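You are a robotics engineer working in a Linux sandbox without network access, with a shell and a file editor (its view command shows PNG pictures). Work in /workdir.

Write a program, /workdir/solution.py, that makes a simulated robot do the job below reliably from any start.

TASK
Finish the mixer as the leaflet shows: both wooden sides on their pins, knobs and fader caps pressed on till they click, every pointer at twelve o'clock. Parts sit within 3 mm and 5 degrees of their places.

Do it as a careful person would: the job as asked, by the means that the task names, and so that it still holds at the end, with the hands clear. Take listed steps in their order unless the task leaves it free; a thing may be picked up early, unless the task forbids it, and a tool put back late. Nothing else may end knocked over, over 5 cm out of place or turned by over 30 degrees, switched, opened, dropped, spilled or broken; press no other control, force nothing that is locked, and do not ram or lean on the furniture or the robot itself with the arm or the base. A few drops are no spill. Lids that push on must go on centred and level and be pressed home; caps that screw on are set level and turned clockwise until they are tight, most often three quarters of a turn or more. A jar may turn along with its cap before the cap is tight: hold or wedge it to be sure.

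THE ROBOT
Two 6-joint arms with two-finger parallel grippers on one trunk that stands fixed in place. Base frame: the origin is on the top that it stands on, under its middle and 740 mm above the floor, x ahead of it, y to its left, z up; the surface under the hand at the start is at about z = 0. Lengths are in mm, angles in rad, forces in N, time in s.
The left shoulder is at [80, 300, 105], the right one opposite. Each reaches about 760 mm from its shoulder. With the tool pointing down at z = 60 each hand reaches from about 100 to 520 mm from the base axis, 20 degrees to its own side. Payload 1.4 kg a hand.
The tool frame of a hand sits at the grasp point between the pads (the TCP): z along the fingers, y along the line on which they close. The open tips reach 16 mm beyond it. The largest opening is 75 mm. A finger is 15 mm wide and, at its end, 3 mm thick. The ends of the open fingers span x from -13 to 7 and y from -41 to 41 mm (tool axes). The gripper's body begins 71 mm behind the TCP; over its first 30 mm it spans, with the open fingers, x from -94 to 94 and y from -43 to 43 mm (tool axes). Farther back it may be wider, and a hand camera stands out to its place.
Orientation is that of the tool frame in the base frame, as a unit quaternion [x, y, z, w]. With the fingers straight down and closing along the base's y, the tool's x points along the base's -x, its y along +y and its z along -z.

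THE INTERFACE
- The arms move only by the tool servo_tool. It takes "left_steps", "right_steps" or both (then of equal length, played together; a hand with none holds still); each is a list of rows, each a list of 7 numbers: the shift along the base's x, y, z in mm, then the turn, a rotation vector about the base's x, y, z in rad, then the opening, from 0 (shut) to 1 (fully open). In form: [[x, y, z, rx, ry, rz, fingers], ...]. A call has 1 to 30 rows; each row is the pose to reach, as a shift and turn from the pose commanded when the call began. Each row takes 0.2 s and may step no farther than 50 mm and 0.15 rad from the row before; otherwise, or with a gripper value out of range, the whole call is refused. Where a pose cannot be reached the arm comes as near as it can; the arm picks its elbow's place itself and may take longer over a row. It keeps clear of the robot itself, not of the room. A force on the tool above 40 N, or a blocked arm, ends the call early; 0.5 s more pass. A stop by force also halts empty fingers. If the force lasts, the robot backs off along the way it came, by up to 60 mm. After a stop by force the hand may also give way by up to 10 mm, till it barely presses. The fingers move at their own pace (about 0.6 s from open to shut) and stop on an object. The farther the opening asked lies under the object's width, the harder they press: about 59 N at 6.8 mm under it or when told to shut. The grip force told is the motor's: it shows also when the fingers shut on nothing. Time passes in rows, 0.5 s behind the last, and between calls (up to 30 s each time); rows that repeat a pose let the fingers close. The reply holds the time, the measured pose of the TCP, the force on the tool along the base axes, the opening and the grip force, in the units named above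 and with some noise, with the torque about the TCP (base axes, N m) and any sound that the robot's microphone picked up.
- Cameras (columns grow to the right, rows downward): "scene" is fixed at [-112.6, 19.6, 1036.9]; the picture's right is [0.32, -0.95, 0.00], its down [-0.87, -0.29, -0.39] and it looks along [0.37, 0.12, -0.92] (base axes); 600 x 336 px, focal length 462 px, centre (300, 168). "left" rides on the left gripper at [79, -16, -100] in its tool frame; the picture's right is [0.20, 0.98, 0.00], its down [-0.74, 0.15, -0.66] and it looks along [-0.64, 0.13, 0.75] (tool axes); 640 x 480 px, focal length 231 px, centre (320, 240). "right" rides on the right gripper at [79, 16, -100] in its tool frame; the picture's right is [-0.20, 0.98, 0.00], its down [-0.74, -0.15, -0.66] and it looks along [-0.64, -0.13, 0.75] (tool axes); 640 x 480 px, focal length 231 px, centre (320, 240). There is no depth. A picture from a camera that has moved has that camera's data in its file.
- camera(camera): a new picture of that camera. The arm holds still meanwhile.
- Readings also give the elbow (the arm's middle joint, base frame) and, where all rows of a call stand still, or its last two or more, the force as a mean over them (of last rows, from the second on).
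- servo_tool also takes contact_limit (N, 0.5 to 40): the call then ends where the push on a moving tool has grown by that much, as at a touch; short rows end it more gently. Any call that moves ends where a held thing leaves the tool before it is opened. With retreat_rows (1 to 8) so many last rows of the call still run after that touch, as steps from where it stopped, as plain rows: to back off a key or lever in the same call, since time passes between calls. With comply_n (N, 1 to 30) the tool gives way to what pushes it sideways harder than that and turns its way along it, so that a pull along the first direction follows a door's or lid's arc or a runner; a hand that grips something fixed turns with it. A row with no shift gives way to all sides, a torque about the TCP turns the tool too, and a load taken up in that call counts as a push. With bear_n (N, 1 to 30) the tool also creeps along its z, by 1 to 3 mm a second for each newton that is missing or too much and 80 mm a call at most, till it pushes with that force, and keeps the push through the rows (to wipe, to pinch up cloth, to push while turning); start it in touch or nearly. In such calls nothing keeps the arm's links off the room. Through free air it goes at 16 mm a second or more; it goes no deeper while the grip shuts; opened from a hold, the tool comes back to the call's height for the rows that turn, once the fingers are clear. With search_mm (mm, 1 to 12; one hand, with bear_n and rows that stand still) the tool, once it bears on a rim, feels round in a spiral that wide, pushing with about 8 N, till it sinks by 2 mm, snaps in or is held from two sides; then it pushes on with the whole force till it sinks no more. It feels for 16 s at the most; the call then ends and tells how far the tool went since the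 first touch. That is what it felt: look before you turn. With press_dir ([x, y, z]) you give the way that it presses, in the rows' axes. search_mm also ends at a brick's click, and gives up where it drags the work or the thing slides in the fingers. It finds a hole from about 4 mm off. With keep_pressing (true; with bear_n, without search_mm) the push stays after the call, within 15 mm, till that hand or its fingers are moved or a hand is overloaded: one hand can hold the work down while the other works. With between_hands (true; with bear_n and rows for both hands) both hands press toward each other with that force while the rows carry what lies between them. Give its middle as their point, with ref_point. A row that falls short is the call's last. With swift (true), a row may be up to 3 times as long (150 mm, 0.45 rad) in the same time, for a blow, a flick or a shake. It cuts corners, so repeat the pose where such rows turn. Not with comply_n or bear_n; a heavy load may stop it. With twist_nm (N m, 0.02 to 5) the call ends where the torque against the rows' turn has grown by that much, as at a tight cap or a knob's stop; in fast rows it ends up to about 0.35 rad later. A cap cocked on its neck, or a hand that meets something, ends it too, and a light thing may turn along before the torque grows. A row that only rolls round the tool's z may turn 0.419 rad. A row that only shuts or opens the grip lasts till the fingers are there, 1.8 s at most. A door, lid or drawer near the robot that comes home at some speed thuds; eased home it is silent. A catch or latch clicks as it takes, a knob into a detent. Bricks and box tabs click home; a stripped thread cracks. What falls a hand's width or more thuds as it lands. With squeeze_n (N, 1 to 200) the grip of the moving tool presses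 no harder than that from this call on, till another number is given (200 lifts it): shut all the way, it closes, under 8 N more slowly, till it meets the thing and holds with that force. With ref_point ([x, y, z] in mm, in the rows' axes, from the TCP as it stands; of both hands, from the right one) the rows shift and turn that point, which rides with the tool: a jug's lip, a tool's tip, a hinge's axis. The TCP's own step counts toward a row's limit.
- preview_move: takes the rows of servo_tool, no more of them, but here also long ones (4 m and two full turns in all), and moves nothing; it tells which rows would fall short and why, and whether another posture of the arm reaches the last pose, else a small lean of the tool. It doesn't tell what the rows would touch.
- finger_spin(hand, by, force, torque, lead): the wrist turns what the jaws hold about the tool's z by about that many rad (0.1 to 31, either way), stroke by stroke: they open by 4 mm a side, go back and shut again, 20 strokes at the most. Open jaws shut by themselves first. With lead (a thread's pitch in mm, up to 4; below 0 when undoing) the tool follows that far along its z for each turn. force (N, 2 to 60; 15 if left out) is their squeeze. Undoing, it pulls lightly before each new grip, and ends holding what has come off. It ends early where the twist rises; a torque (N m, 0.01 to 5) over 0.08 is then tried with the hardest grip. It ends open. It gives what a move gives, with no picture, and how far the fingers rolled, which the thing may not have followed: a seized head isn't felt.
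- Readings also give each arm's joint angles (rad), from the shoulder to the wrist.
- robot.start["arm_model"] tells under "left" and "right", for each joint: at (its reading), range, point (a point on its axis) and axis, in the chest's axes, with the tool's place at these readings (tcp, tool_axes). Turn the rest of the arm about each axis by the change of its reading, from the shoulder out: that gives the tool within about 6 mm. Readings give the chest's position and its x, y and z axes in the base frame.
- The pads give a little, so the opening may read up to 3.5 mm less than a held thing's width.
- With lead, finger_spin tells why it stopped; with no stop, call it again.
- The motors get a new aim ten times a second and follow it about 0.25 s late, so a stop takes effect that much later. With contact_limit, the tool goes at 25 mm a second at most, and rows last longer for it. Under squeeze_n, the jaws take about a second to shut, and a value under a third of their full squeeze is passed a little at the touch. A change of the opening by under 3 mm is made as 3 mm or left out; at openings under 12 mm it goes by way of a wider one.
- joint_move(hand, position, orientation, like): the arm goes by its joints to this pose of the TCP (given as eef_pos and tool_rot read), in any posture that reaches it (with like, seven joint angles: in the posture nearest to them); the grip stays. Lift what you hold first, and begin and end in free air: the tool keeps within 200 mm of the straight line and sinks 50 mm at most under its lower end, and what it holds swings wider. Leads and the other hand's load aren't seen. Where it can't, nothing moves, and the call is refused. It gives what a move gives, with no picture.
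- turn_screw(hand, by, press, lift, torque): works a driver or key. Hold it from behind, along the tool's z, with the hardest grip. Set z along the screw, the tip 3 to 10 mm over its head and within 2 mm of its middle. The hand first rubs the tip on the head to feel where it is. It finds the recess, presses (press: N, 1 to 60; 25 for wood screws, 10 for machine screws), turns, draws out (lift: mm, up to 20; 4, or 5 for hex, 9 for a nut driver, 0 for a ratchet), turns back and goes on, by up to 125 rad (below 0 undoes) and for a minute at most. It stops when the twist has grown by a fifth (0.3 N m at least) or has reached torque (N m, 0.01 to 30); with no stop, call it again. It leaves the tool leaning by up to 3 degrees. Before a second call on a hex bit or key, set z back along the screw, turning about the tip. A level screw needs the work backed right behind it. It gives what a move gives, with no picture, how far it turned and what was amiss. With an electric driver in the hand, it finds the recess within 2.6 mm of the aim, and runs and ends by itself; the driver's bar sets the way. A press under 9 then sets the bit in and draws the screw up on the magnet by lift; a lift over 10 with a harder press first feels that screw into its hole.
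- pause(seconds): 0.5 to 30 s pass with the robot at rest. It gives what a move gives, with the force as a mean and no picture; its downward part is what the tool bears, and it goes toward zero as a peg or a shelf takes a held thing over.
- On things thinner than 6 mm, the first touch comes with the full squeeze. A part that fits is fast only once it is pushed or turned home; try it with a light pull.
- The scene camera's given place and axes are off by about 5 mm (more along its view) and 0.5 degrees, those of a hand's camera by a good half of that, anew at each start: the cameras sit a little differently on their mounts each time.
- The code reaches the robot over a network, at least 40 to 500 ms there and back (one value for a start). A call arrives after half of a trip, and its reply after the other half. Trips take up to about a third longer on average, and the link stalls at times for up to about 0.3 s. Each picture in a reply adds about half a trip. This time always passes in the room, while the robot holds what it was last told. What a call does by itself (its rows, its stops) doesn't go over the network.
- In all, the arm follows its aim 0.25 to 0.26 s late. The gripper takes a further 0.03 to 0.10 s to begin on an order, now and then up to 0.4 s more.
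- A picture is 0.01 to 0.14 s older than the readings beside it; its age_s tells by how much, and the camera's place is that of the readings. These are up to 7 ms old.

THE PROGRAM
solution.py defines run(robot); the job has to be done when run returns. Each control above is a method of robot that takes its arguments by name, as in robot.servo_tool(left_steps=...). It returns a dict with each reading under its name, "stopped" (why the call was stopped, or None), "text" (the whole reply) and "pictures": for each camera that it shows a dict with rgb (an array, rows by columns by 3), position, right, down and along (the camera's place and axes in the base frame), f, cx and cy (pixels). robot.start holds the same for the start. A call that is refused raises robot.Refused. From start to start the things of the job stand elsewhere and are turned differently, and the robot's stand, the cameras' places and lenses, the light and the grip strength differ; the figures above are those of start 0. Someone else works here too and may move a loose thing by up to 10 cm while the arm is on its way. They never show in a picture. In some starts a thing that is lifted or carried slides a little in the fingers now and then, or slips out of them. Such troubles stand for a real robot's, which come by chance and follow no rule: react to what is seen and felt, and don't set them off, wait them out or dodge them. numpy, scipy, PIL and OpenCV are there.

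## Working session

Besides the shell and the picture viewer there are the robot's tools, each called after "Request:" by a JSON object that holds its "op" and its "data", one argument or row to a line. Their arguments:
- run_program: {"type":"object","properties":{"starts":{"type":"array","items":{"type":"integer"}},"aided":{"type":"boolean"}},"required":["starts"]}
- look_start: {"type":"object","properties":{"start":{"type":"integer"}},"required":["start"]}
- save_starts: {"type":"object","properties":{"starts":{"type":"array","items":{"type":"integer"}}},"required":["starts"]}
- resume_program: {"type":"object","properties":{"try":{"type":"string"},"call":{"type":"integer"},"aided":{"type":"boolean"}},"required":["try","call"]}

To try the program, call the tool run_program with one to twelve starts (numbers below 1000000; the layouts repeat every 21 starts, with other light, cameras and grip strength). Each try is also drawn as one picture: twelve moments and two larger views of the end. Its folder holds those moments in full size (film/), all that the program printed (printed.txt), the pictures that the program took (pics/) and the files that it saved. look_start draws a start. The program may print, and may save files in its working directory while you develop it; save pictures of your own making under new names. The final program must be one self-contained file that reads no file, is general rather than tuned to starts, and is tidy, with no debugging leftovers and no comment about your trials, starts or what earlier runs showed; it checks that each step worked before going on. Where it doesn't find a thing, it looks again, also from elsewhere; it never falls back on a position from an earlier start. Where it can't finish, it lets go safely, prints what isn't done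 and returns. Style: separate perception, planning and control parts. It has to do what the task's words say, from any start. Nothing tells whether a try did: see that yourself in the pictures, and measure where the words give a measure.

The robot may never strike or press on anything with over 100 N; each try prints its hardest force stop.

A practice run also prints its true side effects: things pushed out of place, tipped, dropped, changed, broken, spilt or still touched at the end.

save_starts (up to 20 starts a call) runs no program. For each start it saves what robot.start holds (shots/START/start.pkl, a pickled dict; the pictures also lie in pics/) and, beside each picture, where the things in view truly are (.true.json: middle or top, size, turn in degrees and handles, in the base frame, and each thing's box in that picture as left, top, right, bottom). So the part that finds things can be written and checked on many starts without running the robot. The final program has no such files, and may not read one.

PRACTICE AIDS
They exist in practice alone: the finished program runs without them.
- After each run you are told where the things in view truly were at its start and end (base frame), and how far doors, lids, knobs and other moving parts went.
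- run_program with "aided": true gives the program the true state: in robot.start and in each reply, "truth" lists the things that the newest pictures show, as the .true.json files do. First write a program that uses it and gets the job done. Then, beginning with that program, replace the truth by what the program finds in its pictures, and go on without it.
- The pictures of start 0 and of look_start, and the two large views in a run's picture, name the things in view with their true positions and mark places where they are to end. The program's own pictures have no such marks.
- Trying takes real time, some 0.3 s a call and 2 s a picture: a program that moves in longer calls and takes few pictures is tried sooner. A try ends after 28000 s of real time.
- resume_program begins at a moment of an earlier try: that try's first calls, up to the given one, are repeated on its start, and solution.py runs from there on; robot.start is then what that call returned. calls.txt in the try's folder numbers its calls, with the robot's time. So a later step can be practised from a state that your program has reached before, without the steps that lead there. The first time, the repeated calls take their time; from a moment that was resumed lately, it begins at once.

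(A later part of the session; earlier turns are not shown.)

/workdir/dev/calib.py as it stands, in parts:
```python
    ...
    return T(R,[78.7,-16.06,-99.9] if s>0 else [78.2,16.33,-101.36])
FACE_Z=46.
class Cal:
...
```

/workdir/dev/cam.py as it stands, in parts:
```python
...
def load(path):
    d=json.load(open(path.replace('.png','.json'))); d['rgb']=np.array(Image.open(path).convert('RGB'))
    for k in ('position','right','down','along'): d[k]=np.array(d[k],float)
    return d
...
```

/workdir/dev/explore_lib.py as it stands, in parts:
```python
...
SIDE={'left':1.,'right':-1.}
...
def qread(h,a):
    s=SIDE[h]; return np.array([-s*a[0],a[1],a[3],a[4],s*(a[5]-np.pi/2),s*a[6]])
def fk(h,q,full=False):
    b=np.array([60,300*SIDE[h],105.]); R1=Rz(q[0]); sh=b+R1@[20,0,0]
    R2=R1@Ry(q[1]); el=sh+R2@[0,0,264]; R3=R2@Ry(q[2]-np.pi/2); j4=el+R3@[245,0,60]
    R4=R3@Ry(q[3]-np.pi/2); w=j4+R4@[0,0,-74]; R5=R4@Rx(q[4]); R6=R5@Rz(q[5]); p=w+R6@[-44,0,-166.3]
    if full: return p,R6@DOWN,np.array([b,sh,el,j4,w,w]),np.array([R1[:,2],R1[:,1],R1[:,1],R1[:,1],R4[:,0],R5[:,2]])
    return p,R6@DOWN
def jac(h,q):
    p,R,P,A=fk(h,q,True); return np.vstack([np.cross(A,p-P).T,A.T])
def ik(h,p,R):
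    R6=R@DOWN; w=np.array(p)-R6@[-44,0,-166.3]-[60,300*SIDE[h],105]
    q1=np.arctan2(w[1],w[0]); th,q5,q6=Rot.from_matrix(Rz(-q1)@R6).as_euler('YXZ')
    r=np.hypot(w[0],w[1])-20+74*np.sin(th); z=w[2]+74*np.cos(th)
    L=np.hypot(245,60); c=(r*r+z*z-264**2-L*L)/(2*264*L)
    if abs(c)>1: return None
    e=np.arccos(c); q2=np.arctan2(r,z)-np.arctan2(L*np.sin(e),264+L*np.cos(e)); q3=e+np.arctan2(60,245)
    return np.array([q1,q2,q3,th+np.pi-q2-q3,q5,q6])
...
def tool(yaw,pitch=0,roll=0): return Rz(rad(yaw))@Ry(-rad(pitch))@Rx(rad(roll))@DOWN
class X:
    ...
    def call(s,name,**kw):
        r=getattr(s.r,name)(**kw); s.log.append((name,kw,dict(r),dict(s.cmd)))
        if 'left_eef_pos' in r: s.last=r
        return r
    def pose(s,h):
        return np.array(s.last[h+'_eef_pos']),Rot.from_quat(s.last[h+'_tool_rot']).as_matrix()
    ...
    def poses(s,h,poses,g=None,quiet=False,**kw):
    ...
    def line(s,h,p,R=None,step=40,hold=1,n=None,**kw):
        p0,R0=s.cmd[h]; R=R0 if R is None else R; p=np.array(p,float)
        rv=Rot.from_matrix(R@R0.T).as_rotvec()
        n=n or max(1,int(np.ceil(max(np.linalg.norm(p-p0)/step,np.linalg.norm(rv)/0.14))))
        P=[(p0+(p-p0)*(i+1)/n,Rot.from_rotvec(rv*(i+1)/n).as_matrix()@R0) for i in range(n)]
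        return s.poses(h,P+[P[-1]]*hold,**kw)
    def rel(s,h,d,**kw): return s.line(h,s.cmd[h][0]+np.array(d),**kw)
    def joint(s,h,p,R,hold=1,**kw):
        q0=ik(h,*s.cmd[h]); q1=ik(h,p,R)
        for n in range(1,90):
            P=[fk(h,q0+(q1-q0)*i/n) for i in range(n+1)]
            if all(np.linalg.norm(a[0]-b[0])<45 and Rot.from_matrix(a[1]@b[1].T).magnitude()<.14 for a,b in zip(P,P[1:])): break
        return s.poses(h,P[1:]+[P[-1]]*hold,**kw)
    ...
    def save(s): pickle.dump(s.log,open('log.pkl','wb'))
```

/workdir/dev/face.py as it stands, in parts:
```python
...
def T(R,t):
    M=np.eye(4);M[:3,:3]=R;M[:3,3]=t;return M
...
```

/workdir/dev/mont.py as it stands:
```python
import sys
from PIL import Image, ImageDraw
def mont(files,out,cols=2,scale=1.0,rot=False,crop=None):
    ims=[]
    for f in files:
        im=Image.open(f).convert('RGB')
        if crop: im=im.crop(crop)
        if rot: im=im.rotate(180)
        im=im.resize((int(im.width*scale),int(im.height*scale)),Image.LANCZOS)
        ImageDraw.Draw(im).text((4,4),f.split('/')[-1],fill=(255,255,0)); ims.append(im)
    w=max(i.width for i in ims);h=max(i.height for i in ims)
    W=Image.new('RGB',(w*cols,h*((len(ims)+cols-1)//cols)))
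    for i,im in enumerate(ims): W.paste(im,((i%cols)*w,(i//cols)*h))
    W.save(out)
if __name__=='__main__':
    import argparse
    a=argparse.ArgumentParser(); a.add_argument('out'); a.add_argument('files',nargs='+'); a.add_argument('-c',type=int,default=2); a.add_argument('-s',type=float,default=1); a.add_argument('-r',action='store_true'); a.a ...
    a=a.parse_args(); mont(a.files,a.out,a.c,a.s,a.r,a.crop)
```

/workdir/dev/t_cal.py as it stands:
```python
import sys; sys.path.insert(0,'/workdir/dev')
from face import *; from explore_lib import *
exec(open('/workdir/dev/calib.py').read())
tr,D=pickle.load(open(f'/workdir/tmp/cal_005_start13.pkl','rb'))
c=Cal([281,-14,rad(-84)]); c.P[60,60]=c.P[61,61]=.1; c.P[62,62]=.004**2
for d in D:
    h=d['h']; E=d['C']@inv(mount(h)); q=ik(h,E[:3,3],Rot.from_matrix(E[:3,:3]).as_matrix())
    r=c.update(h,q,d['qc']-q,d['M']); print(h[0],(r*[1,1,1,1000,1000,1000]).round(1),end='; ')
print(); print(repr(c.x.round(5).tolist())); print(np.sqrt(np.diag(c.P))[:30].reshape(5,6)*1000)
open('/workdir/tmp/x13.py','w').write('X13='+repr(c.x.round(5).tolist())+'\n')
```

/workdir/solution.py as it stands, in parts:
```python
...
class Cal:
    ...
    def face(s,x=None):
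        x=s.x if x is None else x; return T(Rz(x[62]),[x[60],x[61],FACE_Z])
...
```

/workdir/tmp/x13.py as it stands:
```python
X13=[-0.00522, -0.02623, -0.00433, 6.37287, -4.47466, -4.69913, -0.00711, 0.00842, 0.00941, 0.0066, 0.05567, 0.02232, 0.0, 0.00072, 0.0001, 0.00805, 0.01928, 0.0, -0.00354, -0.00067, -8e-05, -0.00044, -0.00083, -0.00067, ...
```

View /workdir/tmp/a.png

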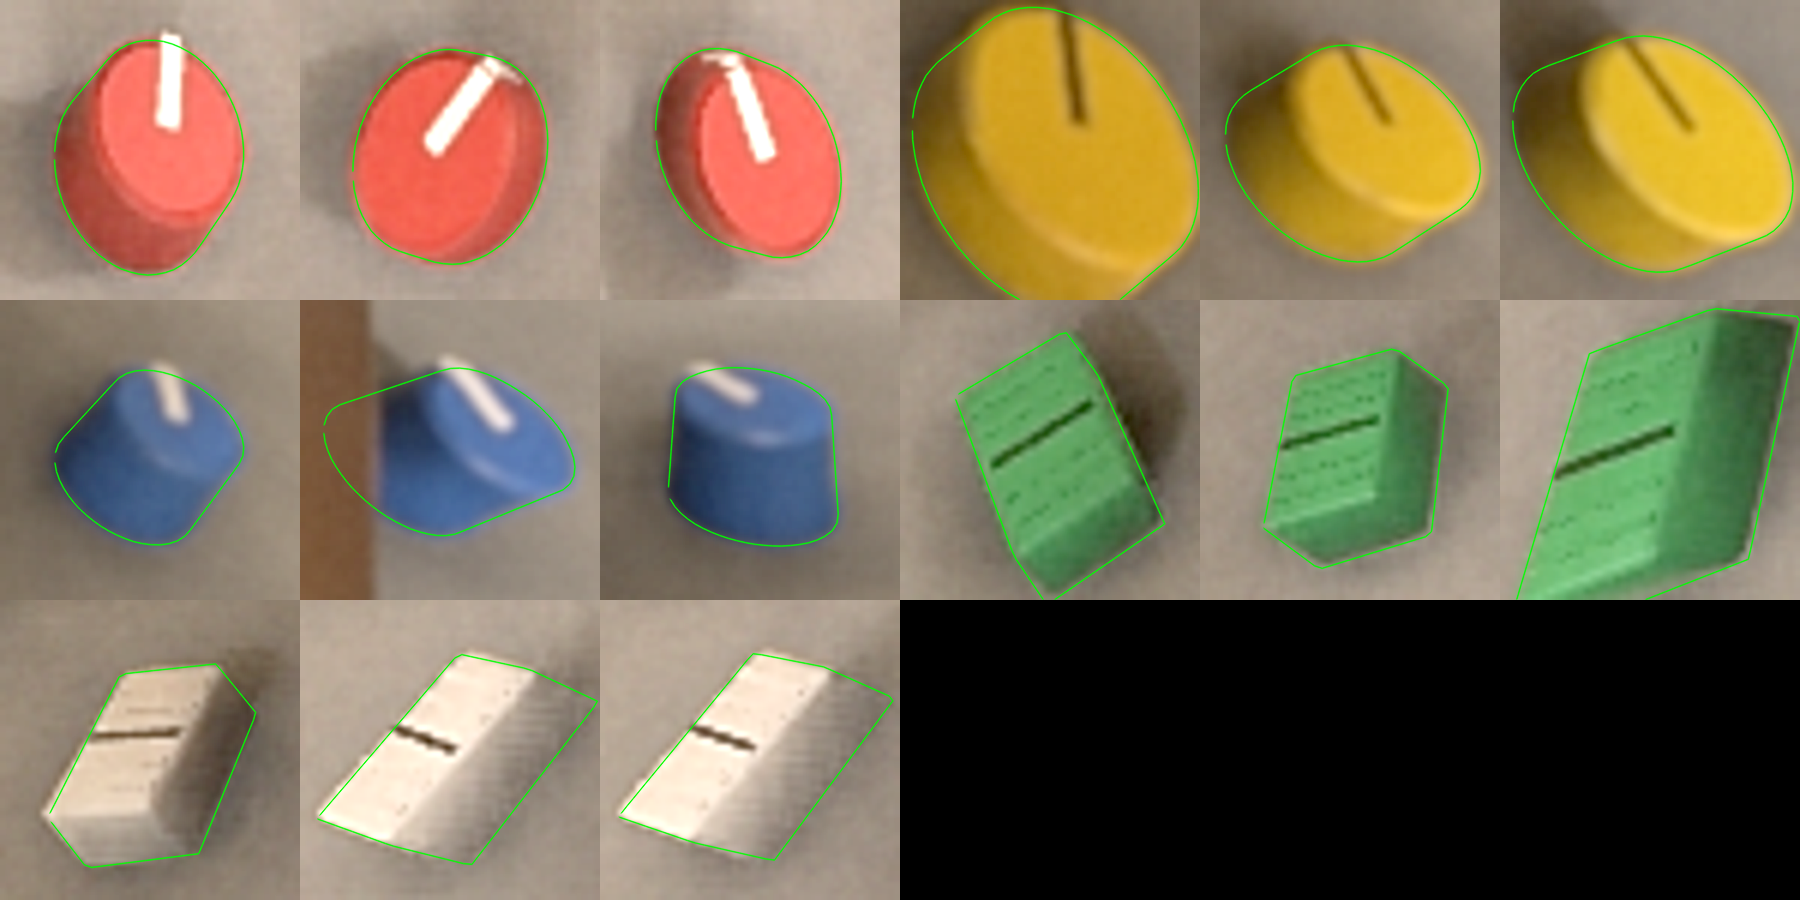

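```bash
cd /workdir; P=runs/006_start13/pics; python3 dev/mont.py tmp/a.png $P/007_left.png $P/011_left.png $P/034_left.png $P/036_left.png $P/069_left.png $P/104_left.png -c 3 -s 1
```

```text
(no output)
```

View /workdir/tmp/a.png

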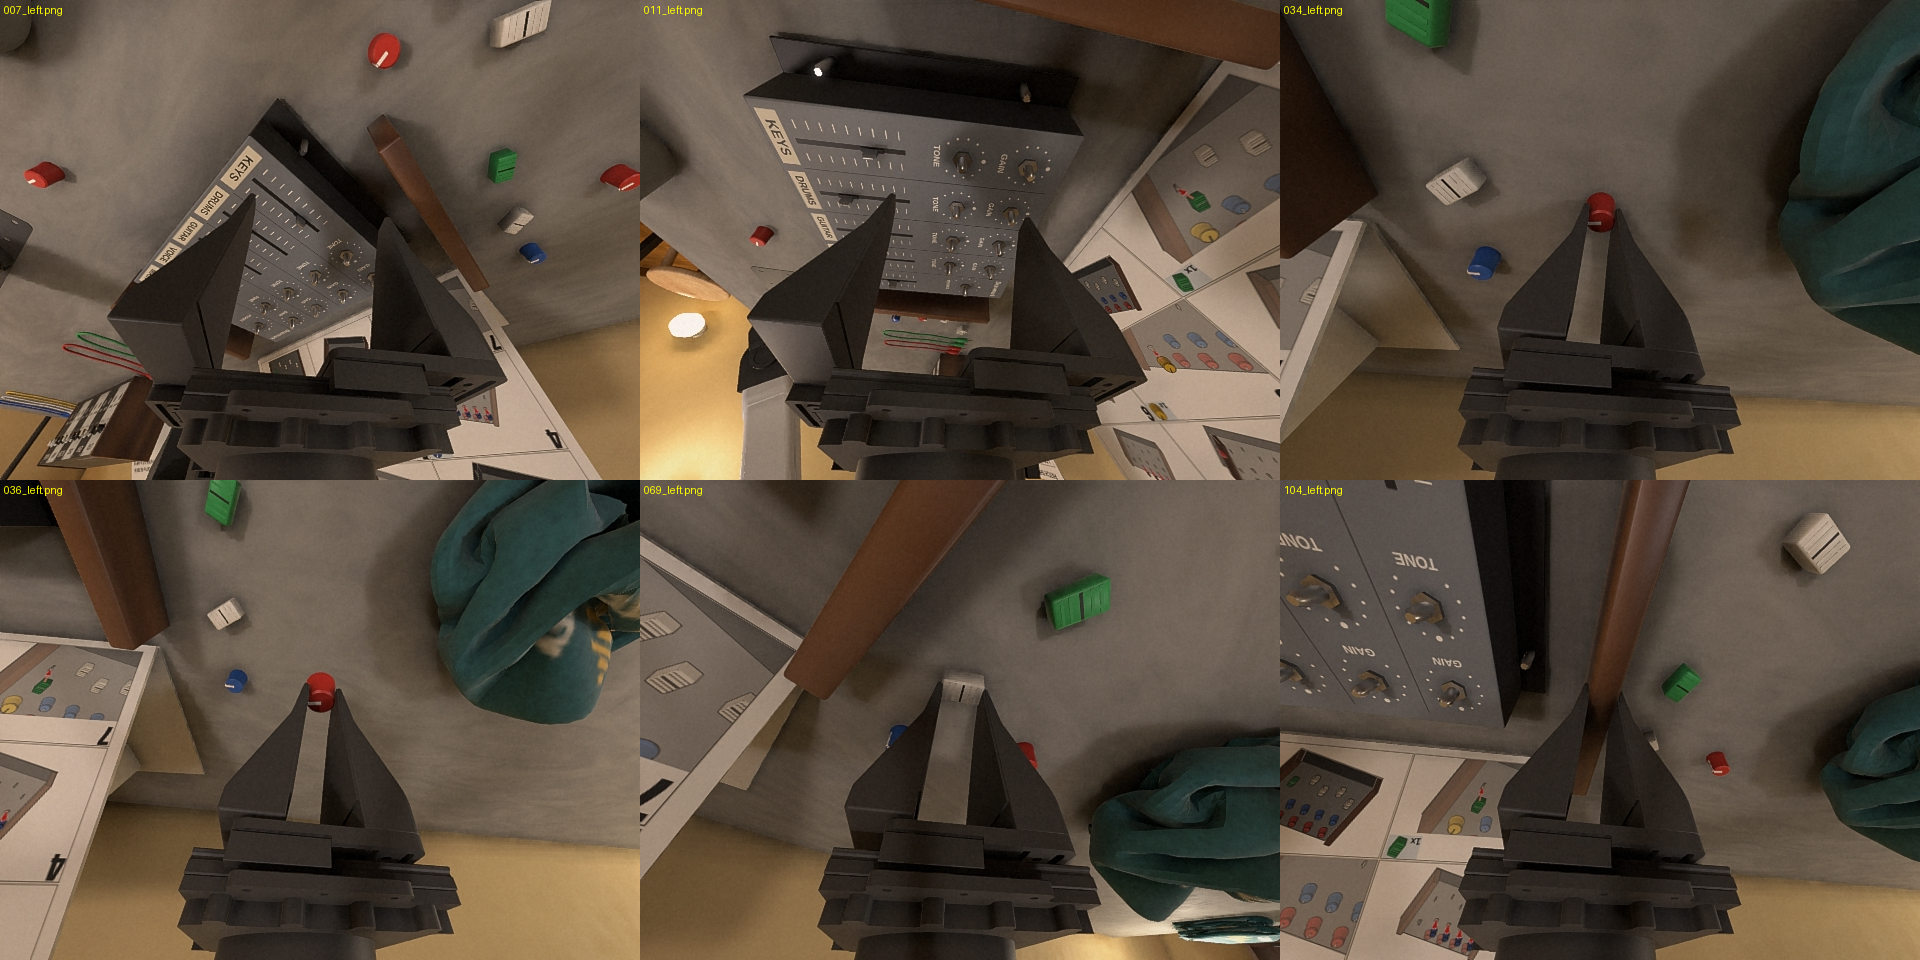

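```bash
cd /workdir; cat > tmp/k1.py <<'E'
import sys; sys.path.insert(0,'/workdir/dev')
from explore_lib import *
for run in ('005_start13','006_start13','004_start0'):
  log=pickle.load(open(f'runs/{run}/log.pkl','rb'))
  for h in SIDE:
    A=[];B=[]
    for e in log[1:]:
        if len(e)<4: continue
        name,kw,r,cmd=e
        if name!='servo_tool' or h+'_steps' not in kw: continue
        if 'out of reach' in r['text']: break
        q=qread(h,r[h+'_joint angles']); qc=ik(h,*cmd[h])
        w=np.r_[np.array(r[h+'_wrist_force'])/1000,r[h+'_torque']]
        A.append(q-qc);B.append(jac(h,q).T@w)
    A=np.array(A);B=np.array(B)
    if len(A)<5: continue
    print(run,h,len(A))
    for j in range(6):
        k,b=np.polyfit(A[:,j],B[:,j],1); print('  ',j,round(k,1),round(b,3),'res mrad',((B[:,j]-k*A[:,j]-b).std()/abs(k)*1000).round(1),'mean dq',(A[:,j].mean()*1000).round(1))
print(log[2][2]['text'] if log[2][0]=='servo_tool' else log[1][2]['text'])
E
python3 tmp/k1.py; sed -i 's/FACE_Z=46./FACE_Z=48./' dev/calib.py; cat dev/cal1.py; python3 dev/cal1.py 005_start13 | tail -3; python3 dev/t_cal.py
```

```text
005_start13 left 83
   0 31.5 -0.017 res mrad 5.4 mean dq 1.4
   1 -20.3 0.075 res mrad 11.9 mean dq 0.5
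   2 85.9 -0.073 res mrad 4.7 mean dq 1.5
   3 -67.8 0.014 res mrad 6.4 mean dq -0.0
   4 -0.4 -0.017 res mrad 297.0 mean dq -6.8
   5 3.9 0.008 res mrad 14.3 mean dq -1.1
005_start13 right 26
   0 23.3 0.013 res mrad 6.7 mean dq 1.1
   1 -20.1 -0.028 res mrad 14.8 mean dq -1.4
   2 76.8 -0.173 res mrad 6.3 mean dq 1.7
   3 -38.7 0.019 res mrad 12.4 mean dq 0.3
   4 -1.3 0.026 res mrad 77.0 mean dq -0.0
   5 5.9 -0.011 res mrad 11.8 mean dq -0.6
006_start13 left 45
   0 34.2 0.046 res mrad 5.5 mean dq -0.2
   1 5.2 0.011 res mrad 82.0 mean dq -2.3
   2 56.5 -0.078 res mrad 9.2 mean dq 1.7
   3 -23.3 0.079 res mrad 18.8 mean dq 1.5
   4 -2.1 0.032 res mrad 69.8 mean dq 4.0
   5 5.8 -0.009 res mrad 13.1 mean dq 0.3
006_start13 right 11
   0 23.3 -0.105 res mrad 8.3 mean dq -1.1
   1 -10.2 -0.079 res mrad 26.6 mean dq -1.6
   2 80.9 -0.337 res mrad 6.6 mean dq 2.0
   3 -36.6 -0.065 res mrad 14.8 mean dq 0.8
   4 5.3 -0.069 res mrad 31.3 mean dq -1.6
   5 5.3 0.043 res mrad 21.4 mean dq -0.7
import sys; sys.path.insert(0,'/workdir/dev')
from face import *; from explore_lib import *
run=sys.argv[1]
log=pickle.load(open(f'/workdir/runs/{run}/log.pkl','rb'))
tr=[t for t in log[0][2]['truth'] if t['name']=='mixer'][0]; print(tr)
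last=log[0][2]; out=[]; prevq={}
t0=time.time()
for e in log[1:]:
    r=e[2]
    if 'left_eef_pos' in r: last=r
    if e[0]=='camera' and e[1]['camera']!='scene':
        h=e[1]['camera']; c=r['pictures'][h]
        M,sc,okk=match(c,camT(c),np.radians(tr['yaw']+np.arange(-6,7,2)),np.array(tr['centre'][:2]+[46.]),40,tilts=(-4,-2,0,2,4),top=30)
        E=T(Rot.from_quat(last[h+'_tool_rot']).as_matrix(),last[h+'_eef_pos'])
        W=camT(c)@M; X_=inv(E)@camT(c)
        q=qread(h,last[h+'_joint angles'])
        print(h[0],round(sc),okk.sum(),W[:3,3].round(1),np.degrees(Rot.from_matrix(W[:3,:3]@Rz(-rad(tr['yaw']))).as_rotvec()).round(2),X_[:3,3].round(1),q.round(2))
        out.append(dict(h=h,M=M,sc=sc,E=E,C=camT(c),q=q,qc=ik(h,*e[3][h]),F=last[h+'_wrist_force'],c=c))
print(time.time()-t0)
pickle.dump((tr,out),open(f'/workdir/tmp/cal_{run}.pkl','wb'))
r 106 124 [281.7 -15.8  47.3] [-1.22  0.38  1.17] [  78.2   16.2 -101.4] [ 0.9   0.04  1.86  0.88 -0.45 -0.43]
r 81 106 [280.9 -12.8  46.6] [-0.78  0.07  1.16] [  78.5   15.6 -101.5] [ 0.77 -0.14  2.06  0.96  0.04  1.73]
17.484949827194214
l [ -6.    0.3   5.1 -53.1  49.4 -13.6]; l [-0.1  0.6  0.6  0.2 -0.3  1. ]; l [ 0.1  0.5 -0.   0.2 -0.1 -0.4]; l [-0.6 -0.3  0.  -0.3 -0.3 -1.7]; l [-2.3 -1.8  2.2  0.1 -1.   1.1]; l [ 0.5 -0.  -0.  -0.9 -0.3  0.4]; l [ 0.6  1.3 -0.2  3.  -2.   5. ]; l [-0.4 -0.7 -0.1 -5.8  2.  -4. ]; l [-0.7 -1.  -0.  -4.2  2.3 -1.5]; l [-0.   0.1  0.1  1.1 -0.8 -1.3]; l [ 0.4 -0.9  0.3 -1.2  0.2  0.7]; l [-0.3 -0.6  0.  -1.5  1.  -0.1]; l [-0.1  0.  -0.1 -2.1  1.3 -0.3]; l [ 0.3 -0.4  0.5 -2.9 -1.6  0. ]; l [ 0.1 -0.1  0.3 -0.5 -0.4  0.1]; l [-0.  -0.1  0.5 -0.8 -0.1  0.1]; l [ 0.1 -0.4  0.1 -0.3 -1.9  0. ]; l [ 0.1 -0.1 -0.2 -1.2  0.8 -0.2]; l [ 0.3  0.   0.  -0.3 -1.6  0.7]; l [-0.4  0.  -0.1  0.6 -0.6 -0.3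]; l [ 0.6  0.7  0.1 -0.4  0.1  4.3]; l [-0.4  0.1 -0.   1.   0.  -0.4]; l [-0.3 -0.5  0.1  0.8  1.7 -2.2]; l [-0.   0.2  0.2 -0.1 -0.6  0.2]; l [-0.  -0.2  0.2 -0.5  0.3  0.4]; l [ 0.6  0.5  0.  -0.6 -0.   1.5]; r [ 1.9 -0.6  0.2 -7.1 11.3 24.9]; r [ 0.8  2.   0.7  0.6 -3.2  1.1]; r [-1.6  1.5 -0.2  2.2 -2.1  0. ]; r [ 0.4  1.1  0.1  2.2 -1.5  0.9]; r [ 0.5 -0.4  0.1  0.6 -0.9 -0.3]; r [-0.5 -0.  -0.2 -0.8 -1.4  0.4]; r [ 0.1 -0.1 -0.  -1.9 -0.9 -1.7]; r [ 0.4  0.1  0.1  1.8 -0.8 -0. ]; r [ 1.4  0.2  0.3 -0.4 -2.6 -1.8]; r [-0.  -0.1  0.1  0.6  0.1  0.4]; r [ 0.1  0.  -0.  -1.2  0.9  0.1]; r [ 0.3 -0.2  0.1  1.4 -0.5 -0.1]; r [-0.1  0.2 -0.5 -1.  -1.2  0.7]; r [ 0.1  0.4 -0.2  0.6  1.  -0.7]; r [-0.2 -0.1  0.  -0.   0.1  0.6]; r [ 0.3 -0.4 -0.3  0.3  1.4  2. ]; r [-0.  -0.4 -0.1  0.1  1.8 -0.7]; r [-1.4  0.5 -0.2 -0.2  0.8  3.2]; r [ 0.5 -0.5  0.1 -0.7 -0.  -2.4]; r [-0.1 -0.1 -0.1  0.5  0.6  0.9]; r [-0.4  0.   0.5 -2.   0.   0.4]; r [-0.3  0.1  0.   0.7 -0.5  0.3]; r [ 0.6 -0.9  0.4  0.4 -0.6 -4.7]; 
[-0.00523, -0.02622, -0.00443, 5.41708, -4.59232, -2.86172, -0.00705, 0.00829, 0.00897, 0.00714, 0.05568, 0.02236, 0.0, 0.00073, 0.0001, 0.00807, 0.01924, 0.0, -0.00354, -0.00066, -8e-05, -0.00044, -0.00084, -0.00068, -0.00018, 0.00034, -0.00108, -0.5543, 0.25446, 4.8428, -0.00023, -0.01179, 0.00019, 1.90464, -2.29569, -3.86646, 0.00211, -0.00483, 0.00702, -0.00779, 0.0063, -0.02708, 0.0, 0.00053, -0.0002, 0.00501, 0.01924, 0.0, -0.00303, -0.00019, -0.00033, -0.00094, -0.00094, -0.00053, -0.0027, -0.00127, 0.00086, 0.60515, 1.51382, -2.24899, 280.97071, -13.97245, -1.4665]
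[[   1.8      1.593   13.775 1222.328  931.518 1214.765]
 [  13.721    2.918    7.155    4.206    0.987    7.25 ]
 [   0.       0.148    1.034    1.414    3.476    0.   ]
 [   0.252    0.263    0.275    0.312    0.327    0.308]
 [   0.481    4.742    5.452  873.054  301.664  255.864]]Traceback (most recent call last):
  File "/workdir/tmp/k1.py", line 9, in <module>
    name,kw,r,cmd=e
    ^^^^^^^^^^^^^
ValueError: too many values to unpack (expected 4)
```

```bash
cd /workdir; cat > dev/e4.py <<'E'
def run(robot):
    x=X(robot); h='left'; rng=np.random.default_rng(1); print('t0',time.time(), __import__('os').getcwd(), __import__('os').path.exists('/workdir/dev/face.py'))
    def Q(): return ik(h,x.pose(h)[0],fk(h,x.q(h))[1])
    def qs(L,**kw): return x.poses(h,[fk(h,q) for q in L],quiet=True,**kw)
    try:
        x.joint(h,np.array([300,250,110.]),tool(20,0)); q0=ik(h,*x.cmd[h])
        print(x.last['text'])
        print('ramp')
        for a in list(range(0,33,4))+list(range(32,-33,-4)):
            qs([q0+a*.001*np.array([1,1,-1,1,1,1])]); print(a,((Q()-q0)*1000).round(1))
        d=np.array([6,13,11,8,9,8])*.001
        for name,amps,rep in (('d1',np.linspace(2.2,.6,12),1),('d2',np.linspace(1.7,.6,10),2),('d3',np.linspace(1.5,.7,8),3),('d1b',np.linspace(3,.6,24),1)):
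            for k in range(4):
                qt=q0+rng.normal(size=6)*.01; t=x.last['clock']
                qs([qt+(-1)**i*a*d for i,a in enumerate(amps) for _ in range(rep)]+[qt])
                print(name,((Q()-qt)*1000).round(1),(x.pose(h)[0]-fk(h,qt)[0]).round(2),round(x.last['clock']-t,1))
        for k in range(6):
            qt=q0+rng.normal(size=6)*.01
            for it in range(3):
                e=qt-Q(); s=np.sign(e)*(abs(e)>.0007)
                qs([qt+s*d*.5,qt+s*d*.8,qt+s*d,qt+s*d]); print('db',it,((Q()-qt)*1000).round(1),(x.pose(h)[0]-fk(h,qt)[0]).round(2))
        p,R=fk(h,q0)
        r=x.call('joint_move',hand=h,position=list(p+[20,0,0]),orientation=list(Rot.from_matrix(R).as_quat())); print(r['text']); print(x.pose(h)[0]-p)
        r=x.call('preview_move',left_steps=[[900,0,0,0,0,0,1]]); print(r)
        print('t1',time.time())
    finally: x.save()
E
cat dev/explore_lib.py dev/e4.py > solution.py
```

```text
(no output)
```

Request:
{"op": "run_program", "data": {
  "starts": [13,0],
  "aided": true
}}

```text
start 13: the program crashed; ended at 22 s after 28 calls; force stops 0; side effects: none; picture: runs/007_start13/film.png
truly, at the start (base frame, mm): mixer middle [281.0, -14.0, 31.0], turned -84.0 degrees; walnut side panel middle [326.0, 150.0, 27.0], turned -88.0 degrees; walnut side panel middle [296.0, -181.0, 27.0], turned -88.0 degrees; red mixer knob middle [198.0, 171.0, 9.0], turned -165.0 degrees; red mixer knob middle [296.0, -292.0, 9.0], turned -104.0 degrees; red mixer knob middle [402.0, 292.0, 9.0], turned -167.0 degrees; red mixer knob middle [88.0, -105.0, 9.0], turned 160.0 degrees; blue mixer knob middle [195.0, 225.0, 9.0], turned 72.0 degrees; blue mixer knob middle [377.0, -222.0, 9.0], turned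 -49.0 degrees; blue mixer knob middle [245.0, -312.0, 9.0], turned 23.0 degrees; blue mixer knob middle [461.0, 218.0, 9.0], turned -176.0 degrees; yellow mixer knob middle [298.0, -243.0, 9.0], turned -48.0 degrees; white fader cap middle [237.0, 240.0, 7.0], turned 162.0 degrees; white fader cap middle [386.0, -353.0, 7.0], turned 158.0 degrees; white fader cap middle [398.0, 211.0, 7.0], turned 37.0 degrees; white fader cap middle [341.0, -294.0, 7.0], turned -23.0 degrees
truly, at the end (base frame, mm): mixer middle [281.0, -14.0, 31.0], turned -84.0 degrees; walnut side panel middle [326.0, 150.0, 27.0], turned -88.0 degrees; walnut side panel middle [296.0, -181.0, 27.0], turned -88.0 degrees; red mixer knob middle [198.0, 171.0, 9.0], turned -165.0 degrees; red mixer knob middle [296.0, -292.0, 9.0], turned -104.0 degrees; red mixer knob middle [402.0, 292.0, 9.0], turned -167.0 degrees; red mixer knob middle [88.0, -105.0, 9.0], turned 160.0 degrees; blue mixer knob middle [195.0, 225.0, 9.0], turned 72.0 degrees; blue mixer knob middle [377.0, -222.0, 9.0], turned -49.0 degrees; blue mixer knob middle [245.0, -312.0, 9.0], turned 23.0 degrees; blue mixer knob middle [461.0, 218.0, 9.0], turned -176.0 degrees; yellow mixer knob middle [298.0, -243.0, 9.0], turned -48.0 degrees; white fader cap middle [237.0, 240.0, 7.0], turned 162.0 degrees; white fader cap middle [386.0, -353.0, 7.0], turned 158.0 degrees; white fader cap middle [398.0, 211.0, 7.0], turned 37.0 degrees; white fader cap middle [341.0, -294.0, 7.0], turned -23.0 degrees
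ot: [0.0, 1.0, 0.004, -0.016]
right_wrist_force: [0.4, -0.4, 0.8]
right_torque: [0.02, 0.01, 0.0]
right_opening: 75.0
right_grasp_force: 0.1
right_joint angles: [0.01, 0.461, 0.0, 1.286, 1.428, 1.562, 0.01]
right_elbow: [196.9, -299.1, 342.0]
left joints allow a turn about the tool's z of: [2.618, -1.571]
chest position: [0.0, -0.1, 105.1]
chest axes: [[1.0, 0.0, 0.0], [0.0, 1.0, 0.0], [0.0, 0.0, 1.0]]
ramp
0 [ 5.7 15.6 -7.9  2.7 -6.8 -7.8]
4 [ 6.7 14.9 -7.   2.5 -3.8 -1.7]
8 [ 8.4 14.6 -6.5  2.4  0.2  0.5]
12 [10.2 16.8 -8.9  6.4  2.2  2.8]
16 [11.8 17.1 -9.   6.3 10.2 10.2]
20 [14.2 16.  -7.8 11.2 10.2 13.7]
24 [21.3 17.  -9.7 12.  10.2 13.6]
28 [ 22.5  24.1 -18.2  20.5  19.2  19.5]
32 [ 30.5  25.7 -21.   27.7  21.2  21.4]
32 [ 30.3  24.6 -19.8  25.6  21.2  21.7]
28 [ 26.9  24.7 -19.8  23.6  21.2  25.1]
24 [ 29.5  24.8 -20.   20.6  19.2  23.4]
20 [ 25.8  25.7 -21.4  21.   19.2  23.1]
16 [ 22.5  24.1 -17.3  17.6  17.2  17.5]
12 [ 20.3  21.6 -15.6  16.4  16.2  10.7]
8 [ 13.9  18.7 -13.4  11.1  14.2  12. ]
4 [  8.9  19.2 -10.6  10.9  14.2  11. ]
0 [ 6.4 11.8 -7.9  5.5  7.2  5.6]
-4 [ 0.6 12.3 -9.1  6.2  5.2  2.3]
-8 [-2.  11.  -7.4  3.9 -1.8 -0.1]
-12 [-6.2 -2.4  3.7 -4.9 -1.8 -2.8]
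-16 [ -7.2  -6.    9.3  -7.9 -11.8  -9.8]
-20 [-17.2 -13.7  15.2 -14.1 -10.8  -9.9]
-24 [-18.9 -12.7  14.3 -14.2 -20.8 -19.1]
-28 [-24.  -16.1  21.5 -21.  -18.8 -20.1]
-32 [-24.3 -20.   25.3 -20.9 -29.8 -27.8]
Traceback (most recent call last):
  File "solution.py", line 82, in run
    qs([qt+(-1)**i*a*d for i,a in enumerate(amps) for _ in range(rep)]+[qt])
    ~~^^^^^^^^^^^^^^^^^^^^^^^^^^^^^^^^^^^^^^^^^^^^^^^^^^^^^^^^^^^^^^^^^^^^^^
  File "solution.py", line 71, in qs
    def qs(L,**kw): return x.poses(h,[fk(h,q) for q in L],quiet=True,**kw)
                           ~~~~~~~^^^^^^^^^^^^^^^^^^^^^^^^^^^^^^^^^^^^^^^^
  File "solution.py", line 48, in poses
    r=s.call('servo_tool',**{h+'_steps':rows},**kw)
  File "solution.py", line 36, in call
    r=getattr(s.r,name)(**kw); s.log.append((name,kw,dict(r),dict(s.cmd)))
Refused: row 1 steps farther than a row can; nothing moved

start 0: the program crashed; ended at 21 s after 28 calls; force stops 0; side effects: none; picture: runs/007_start0/film.png
truly, at the start (base frame, mm): mixer middle [351.0, 87.0, 31.0], turned -89.0 degrees; walnut side panel middle [294.0, 243.0, 27.0], turned -90.0 degrees; walnut side panel middle [197.0, -29.0, 27.0], turned -175.0 degrees; red mixer knob middle [276.0, 321.0, 9.0], turned 143.0 degrees; red mixer knob middle [265.0, -239.0, 9.0], turned 38.0 degrees; red mixer knob middle [419.0, 375.0, 9.0], turned 169.0 degrees; red mixer knob middle [124.0, -181.0, 9.0], turned 9.0 degrees; blue mixer knob middle [339.0, 361.0, 9.0], turned -157.0 degrees; blue mixer knob middle [462.0, -94.0, 9.0], turned -134.0 degrees; blue mixer knob middle [332.0, -238.0, 9.0], turned 19.0 degrees; blue mixer knob middle [371.0, 314.0, 9.0], turned 164.0 degrees; yellow mixer knob middle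 [276.0, -102.0, 9.0], turned -39.0 degrees; white fader cap middle [185.0, 433.0, 7.0], turned 145.0 degrees; white fader cap middle [392.0, -222.0, 7.0], turned 157.0 degrees; white fader cap middle [167.0, 240.0, 7.0], turned -101.0 degrees; white fader cap middle [403.0, -101.0, 7.0], turned 80.0 degrees
truly, at the end (base frame, mm): mixer middle [351.0, 87.0, 31.0], turned -89.0 degrees; walnut side panel middle [294.0, 243.0, 27.0], turned -90.0 degrees; walnut side panel middle [197.0, -29.0, 27.0], turned -175.0 degrees; red mixer knob middle [276.0, 321.0, 9.0], turned 143.0 degrees; red mixer knob middle [265.0, -239.0, 9.0], turned 38.0 degrees; red mixer knob middle [419.0, 375.0, 9.0], turned 169.0 degrees; red mixer knob middle [124.0, -181.0, 9.0], turned 9.0 degrees; blue mixer knob middle [339.0, 361.0, 9.0], turned -157.0 degrees; blue mixer knob middle [462.0, -94.0, 9.0], turned -134.0 degrees; blue mixer knob middle [332.0, -238.0, 9.0], turned 19.0 degrees; blue mixer knob middle [371.0, 314.0, 9.0], turned 164.0 degrees; yellow mixer knob middle [276.0, -102.0, 9.0], turned -39.0 degrees; white fader cap middle [392.0, -222.0, 7.0], turned 157.0 degrees; white fader cap middle [167.0, 240.0, 7.0], turned -101.0 degrees; white fader cap middle [403.0, -101.0, 7.0], turned 80.0 degrees; green fader cap middle [468.0, 273.0, 7.0], turned -122.0 degrees
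e: [0.1, -0.8, 0.0]
right_torque: [0.01, -0.02, -0.01]
right_opening: 75.0
right_grasp_force: 0.0
right_joint angles: [0.009, 0.463, 0.0, 1.251, 1.449, 1.562, 0.012]
right_elbow: [197.9, -299.0, 341.0]
left joints allow a turn about the tool's z of: [2.618, -1.571]
chest position: [0.1, 0.1, 105.0]
chest axes: [[1.0, 0.0, 0.0], [0.0, 1.0, 0.0], [0.0, 0.0, 1.0]]
ramp
0 [ 11.8  12.9 -14.4   8.  -10.8 -15.9]
4 [ 10.   13.2 -13.8   9.   -4.8  -4. ]
8 [  9.3  13.6 -13.4   8.2   0.2  -0.4]
12 [ 13.5  15.4 -15.   10.    0.2   0.4]
16 [ 14.1  15.7 -15.9  12.6   7.2   8.8]
20 [ 19.5  14.6 -15.6  13.4   7.2   9.4]
24 [ 20.3  14.  -13.6  12.   16.2  16.7]
28 [ 24.2  19.3 -17.4  22.6  19.2  21.7]
32 [ 30.4  18.3 -15.6  21.7  19.2  22.5]
32 [ 30.8  18.2 -15.5  21.7  19.2  22.1]
28 [ 29.4  18.7 -16.5  22.1  19.2  23.5]
24 [ 27.9  18.6 -16.   20.7  17.2  23. ]
20 [ 25.8  18.6 -15.9  20.7  17.2  23.1]
16 [ 22.5  17.8 -15.   14.5  17.2  17.4]
12 [ 18.4  17.1 -14.8  15.2  16.2  16.5]
8 [ 11.7  16.  -12.    9.4  16.2  14.3]
4 [  8.3  14.3 -10.8   7.9   9.2   9.7]
0 [ 3.1  7.7 -4.9  4.6  9.2 10.8]
-4 [ 2.3  0.8  3.6 -2.9  3.2  2.6]
-8 [ 1.2  2.9  1.7 -1.3 -3.8 -3.2]
-12 [-4.4 -2.6  6.  -7.  -8.8 -7.7]
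-16 [ -7.2  -8.2  10.1 -11.4 -11.8 -11.8]
-20 [-13.8 -15.1  17.9 -18.3 -15.8 -16.2]
-24 [-16.3 -21.1  23.  -23.5 -18.8 -22.7]
-28 [-22.5 -21.1  23.1 -23.5 -18.8 -24.5]
-32 [-23.6 -23.   25.2 -25.9 -25.8 -29.4]
Traceback (most recent call last):
  File "solution.py", line 82, in run
    qs([qt+(-1)**i*a*d for i,a in enumerate(amps) for _ in range(rep)]+[qt])
    ~~^^^^^^^^^^^^^^^^^^^^^^^^^^^^^^^^^^^^^^^^^^^^^^^^^^^^^^^^^^^^^^^^^^^^^^
  File "solution.py", line 71, in qs
    def qs(L,**kw): return x.poses(h,[fk(h,q) for q in L],quiet=True,**kw)
                           ~~~~~~~^^^^^^^^^^^^^^^^^^^^^^^^^^^^^^^^^^^^^^^^
  File "solution.py", line 48, in poses
    r=s.call('servo_tool',**{h+'_steps':rows},**kw)
  File "solution.py", line 36, in call
    r=getattr(s.r,name)(**kw); s.log.append((name,kw,dict(r),dict(s.cmd)))
Refused: row 1 steps farther than a row can; nothing moved
```

```bash
cd /workdir; cat > dev/e4.py <<'E'
def run(robot):
    x=X(robot); h='left'; rng=np.random.default_rng(1)
    def Q(): return ik(h,x.pose(h)[0],fk(h,x.q(h))[1])
    def qs(L,**kw): return x.poses(h,[fk(h,q) for q in L],quiet=True,**kw)
    try:
        x.joint(h,np.array([300,250,110.]),tool(20,0)); q0=ik(h,*x.cmd[h])
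        for k in range(4): qs([q0]); print('still',((Q()-q0)*1000).round(1))
        d=np.array([6,13,-11,8,9,8])*.001
        for name,amps,rep in (('d1',np.linspace(2,.6,12),1),('d2',np.linspace(1.7,.6,10),2),('d3',np.linspace(1.5,.7,8),3),('d4',np.linspace(1.7,.1,14),2)):
            for k in range(4):
                qt=q0+rng.normal(size=6)*.006; t=x.last['clock']
                qs([qt]+[qt+(-1)**i*a*d for i,a in enumerate(amps) for _ in range(rep)]+[qt])
                print(name,((Q()-qt)*1000).round(1),(x.pose(h)[0]-fk(h,qt)[0]).round(2),round(x.last['clock']-t,1))
        d=abs(d)
        for k in range(6):
            qt=q0+rng.normal(size=6)*.01
            for it in range(3):
                e=qt-Q(); s=np.sign(e)*(abs(e)>.0007)
                qs([qt+s*d*.5,qt+s*d*.8,qt+s*d,qt+s*d]); print('db',it,((Q()-qt)*1000).round(1),(x.pose(h)[0]-fk(h,qt)[0]).round(2))
        for k in range(4):
            qt=q0+rng.normal(size=6)*.01; pt=fk(h,qt)[0]; x.line(h,*fk(h,qt),quiet=True)
            for it in range(5):
                e=pt-x.pose(h)[0]; x.rel(h,e,quiet=True); print('int',it,(x.pose(h)[0]-pt).round(2))
        p,R=fk(h,q0)
        for dx in (20,-20,-19):
            r=x.call('joint_move',hand=h,position=list(p+[dx,0,0]),orientation=list(Rot.from_matrix(R).as_quat())); print(r['clock'],x.pose(h)[0]-p-[dx,0,0])
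        print(r['text'][:200])
        r=x.call('preview_move',left_steps=[[900,0,0,0,0,0,1]]); print(r)
    finally: x.save()
E
cat dev/explore_lib.py dev/e4.py > solution.py
```

```text
(no output)
```

Request:
{"op": "run_program", "data": {
  "starts": [13],
  "aided": true
}}

```text
start 13: the program ran to its end; ended at 138 s after 67 calls; force stops 0; side effects: none; picture: runs/008_start13/film.png
truly, at the start (base frame, mm): mixer middle [281.0, -14.0, 31.0], turned -84.0 degrees; walnut side panel middle [326.0, 150.0, 27.0], turned -88.0 degrees; walnut side panel middle [296.0, -181.0, 27.0], turned -88.0 degrees; red mixer knob middle [198.0, 171.0, 9.0], turned -165.0 degrees; red mixer knob middle [296.0, -292.0, 9.0], turned -104.0 degrees; red mixer knob middle [402.0, 292.0, 9.0], turned -167.0 degrees; red mixer knob middle [88.0, -105.0, 9.0], turned 160.0 degrees; blue mixer knob middle [195.0, 225.0, 9.0], turned 72.0 degrees; blue mixer knob middle [377.0, -222.0, 9.0], turned -49.0 degrees; blue mixer knob middle [245.0, -312.0, 9.0], turned 23.0 degrees; blue mixer knob middle [461.0, 218.0, 9.0], turned -176.0 degrees; yellow mixer knob middle [298.0, -243.0, 9.0], turned -48.0 degrees; white fader cap middle [237.0, 240.0, 7.0], turned 162.0 degrees; white fader cap middle [386.0, -353.0, 7.0], turned 158.0 degrees; white fader cap middle [398.0, 211.0, 7.0], turned 37.0 degrees; white fader cap middle [341.0, -294.0, 7.0], turned -23.0 degrees
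truly, at the end (base frame, mm): mixer middle [281.0, -14.0, 31.0], turned -84.0 degrees; walnut side panel middle [326.0, 150.0, 27.0], turned -88.0 degrees; walnut side panel middle [296.0, -181.0, 27.0], turned -88.0 degrees; red mixer knob middle [198.0, 171.0, 9.0], turned -165.0 degrees; red mixer knob middle [296.0, -292.0, 9.0], turned -104.0 degrees; red mixer knob middle [402.0, 292.0, 9.0], turned -167.0 degrees; red mixer knob middle [88.0, -105.0, 9.0], turned 160.0 degrees; blue mixer knob middle [195.0, 225.0, 9.0], turned 72.0 degrees; blue mixer knob middle [377.0, -222.0, 9.0], turned -49.0 degrees; blue mixer knob middle [245.0, -312.0, 9.0], turned 23.0 degrees; blue mixer knob middle [461.0, 218.0, 9.0], turned -176.0 degrees; yellow mixer knob middle [298.0, -243.0, 9.0], turned -48.0 degrees; white fader cap middle [237.0, 240.0, 7.0], turned 162.0 degrees; white fader cap middle [386.0, -353.0, 7.0], turned 158.0 degrees; white fader cap middle [398.0, 211.0, 7.0], turned 37.0 degrees; white fader cap middle [341.0, -294.0, 7.0], turned -23.0 degrees
d; no clear posture reaches the last pose from here)', 'left hand would fall short': 'row 1 (row 1: joint 4 at its end (1 is at the shoulder); short by 716.0 mm and 0.0 rad; no clear posture reaches the last pose from here)', 'truth': [{'name': 'mixer', 'centre': [281.0, -14.0, 31.0], 'size': [245.0, 190.0, 61.0], 'yaw': -84.0, 'tilt': 0, 'foot_top_z': [0.0, 61.0]}, {'name': 'walnut side panel', 'centre': [326.0, 150.0, 27.0], 'size': [16.0, 190.0, 54.0], 'yaw': -88.0, 'tilt': 0, 'foot_top_z': [0.0, 54.0]}, {'name': 'walnut side panel', 'centre': [296.0, -181.0, 27.0], 'size': [16.0, 190.0, 54.0], 'yaw': -88.0, 'tilt': 0, 'foot_top_z': [0.0, 54.0]}, {'name': 'red mixer knob', 'centre': [198.0, 171.0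, 9.0], 'size': [17.0, 17.0, 18.0], 'yaw': -165.0, 'tilt': 0, 'foot_top_z': [0.0, 18.0]}, {'name': 'red mixer knob', 'centre': [296.0, -292.0, 9.0], 'size': [17.0, 17.0, 18.0], 'yaw': -104.0, 'tilt': 0, 'foot_top_z': [0.0, 18.0]}, {'name': 'red mixer knob', 'centre': [402.0, 292.0, 9.0], 'size': [17.0, 17.0, 18.0], 'yaw': -167.0, 'tilt': 0, 'foot_top_z': [0.0, 18.0]}, {'name': 'red mixer knob', 'centre': [88.0, -105.0, 9.0], 'size': [17.0, 17.0, 18.0], 'yaw': 160.0, 'tilt': 0, 'foot_top_z': [0.0, 18.0]}, {'name': 'blue mixer knob', 'centre': [195.0, 225.0, 9.0], 'size': [17.0, 17.0, 18.0], 'yaw': 72.0, 'tilt': 0, 'foot_top_z': [0.0, 18.0]}, {'name': 'blue mixer knob', 'centre': [377.0, -222.0, 9.0], 'size': [17.0, 17.0, 18.0], 'yaw': -49.0, 'tilt': 0, 'foot_top_z': [0.0, 18.0]}, {'name': 'blue mixer knob', 'centre': [245.0, -312.0, 9.0], 'size': [17.0, 17.0, 18.0], 'yaw': 23.0, 'tilt': 0, 'foot_top_z': [0.0, 18.0]}, {'name': 'blue mixer knob', 'centre': [461.0, 218.0, 9.0], 'size': [17.0, 17.0, 18.0], 'yaw': -176.0, 'tilt': 0, 'foot_top_z': [0.0, 18.0]}, {'name': 'yellow mixer knob', 'centre': [298.0, -243.0, 9.0], 'size': [23.0, 23.0, 18.0], 'yaw': -48.0, 'tilt': 0, 'foot_top_z': [0.0, 18.0]}, {'name': 'white fader cap', 'centre': [237.0, 240.0, 7.0], 'size': [14.0, 24.0, 14.0], 'yaw': 162.0, 'tilt': 0, 'foot_top_z': [0.0, 14.0]}, {'name': 'white fader cap', 'centre': [386.0, -353.0, 7.0], 'size': [14.0, 24.0, 14.0], 'yaw': 158.0, 'tilt': 0, 'foot_top_z': [0.0, 14.0]}, {'name': 'white fader cap', 'centre': [398.0, 211.0, 7.0], 'size': [14.0, 24.0, 14.0], 'yaw': 37.0, 'tilt': 0, 'foot_top_z': [0.0, 14.0]}, {'name': 'white fader cap', 'centre': [341.0, -294.0, 7.0], 'size': [14.0, 24.0, 14.0], 'yaw': -23.0, 'tilt': 0, 'foot_top_z': [0.0, 14.0]}], 'pictures': {}}
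```

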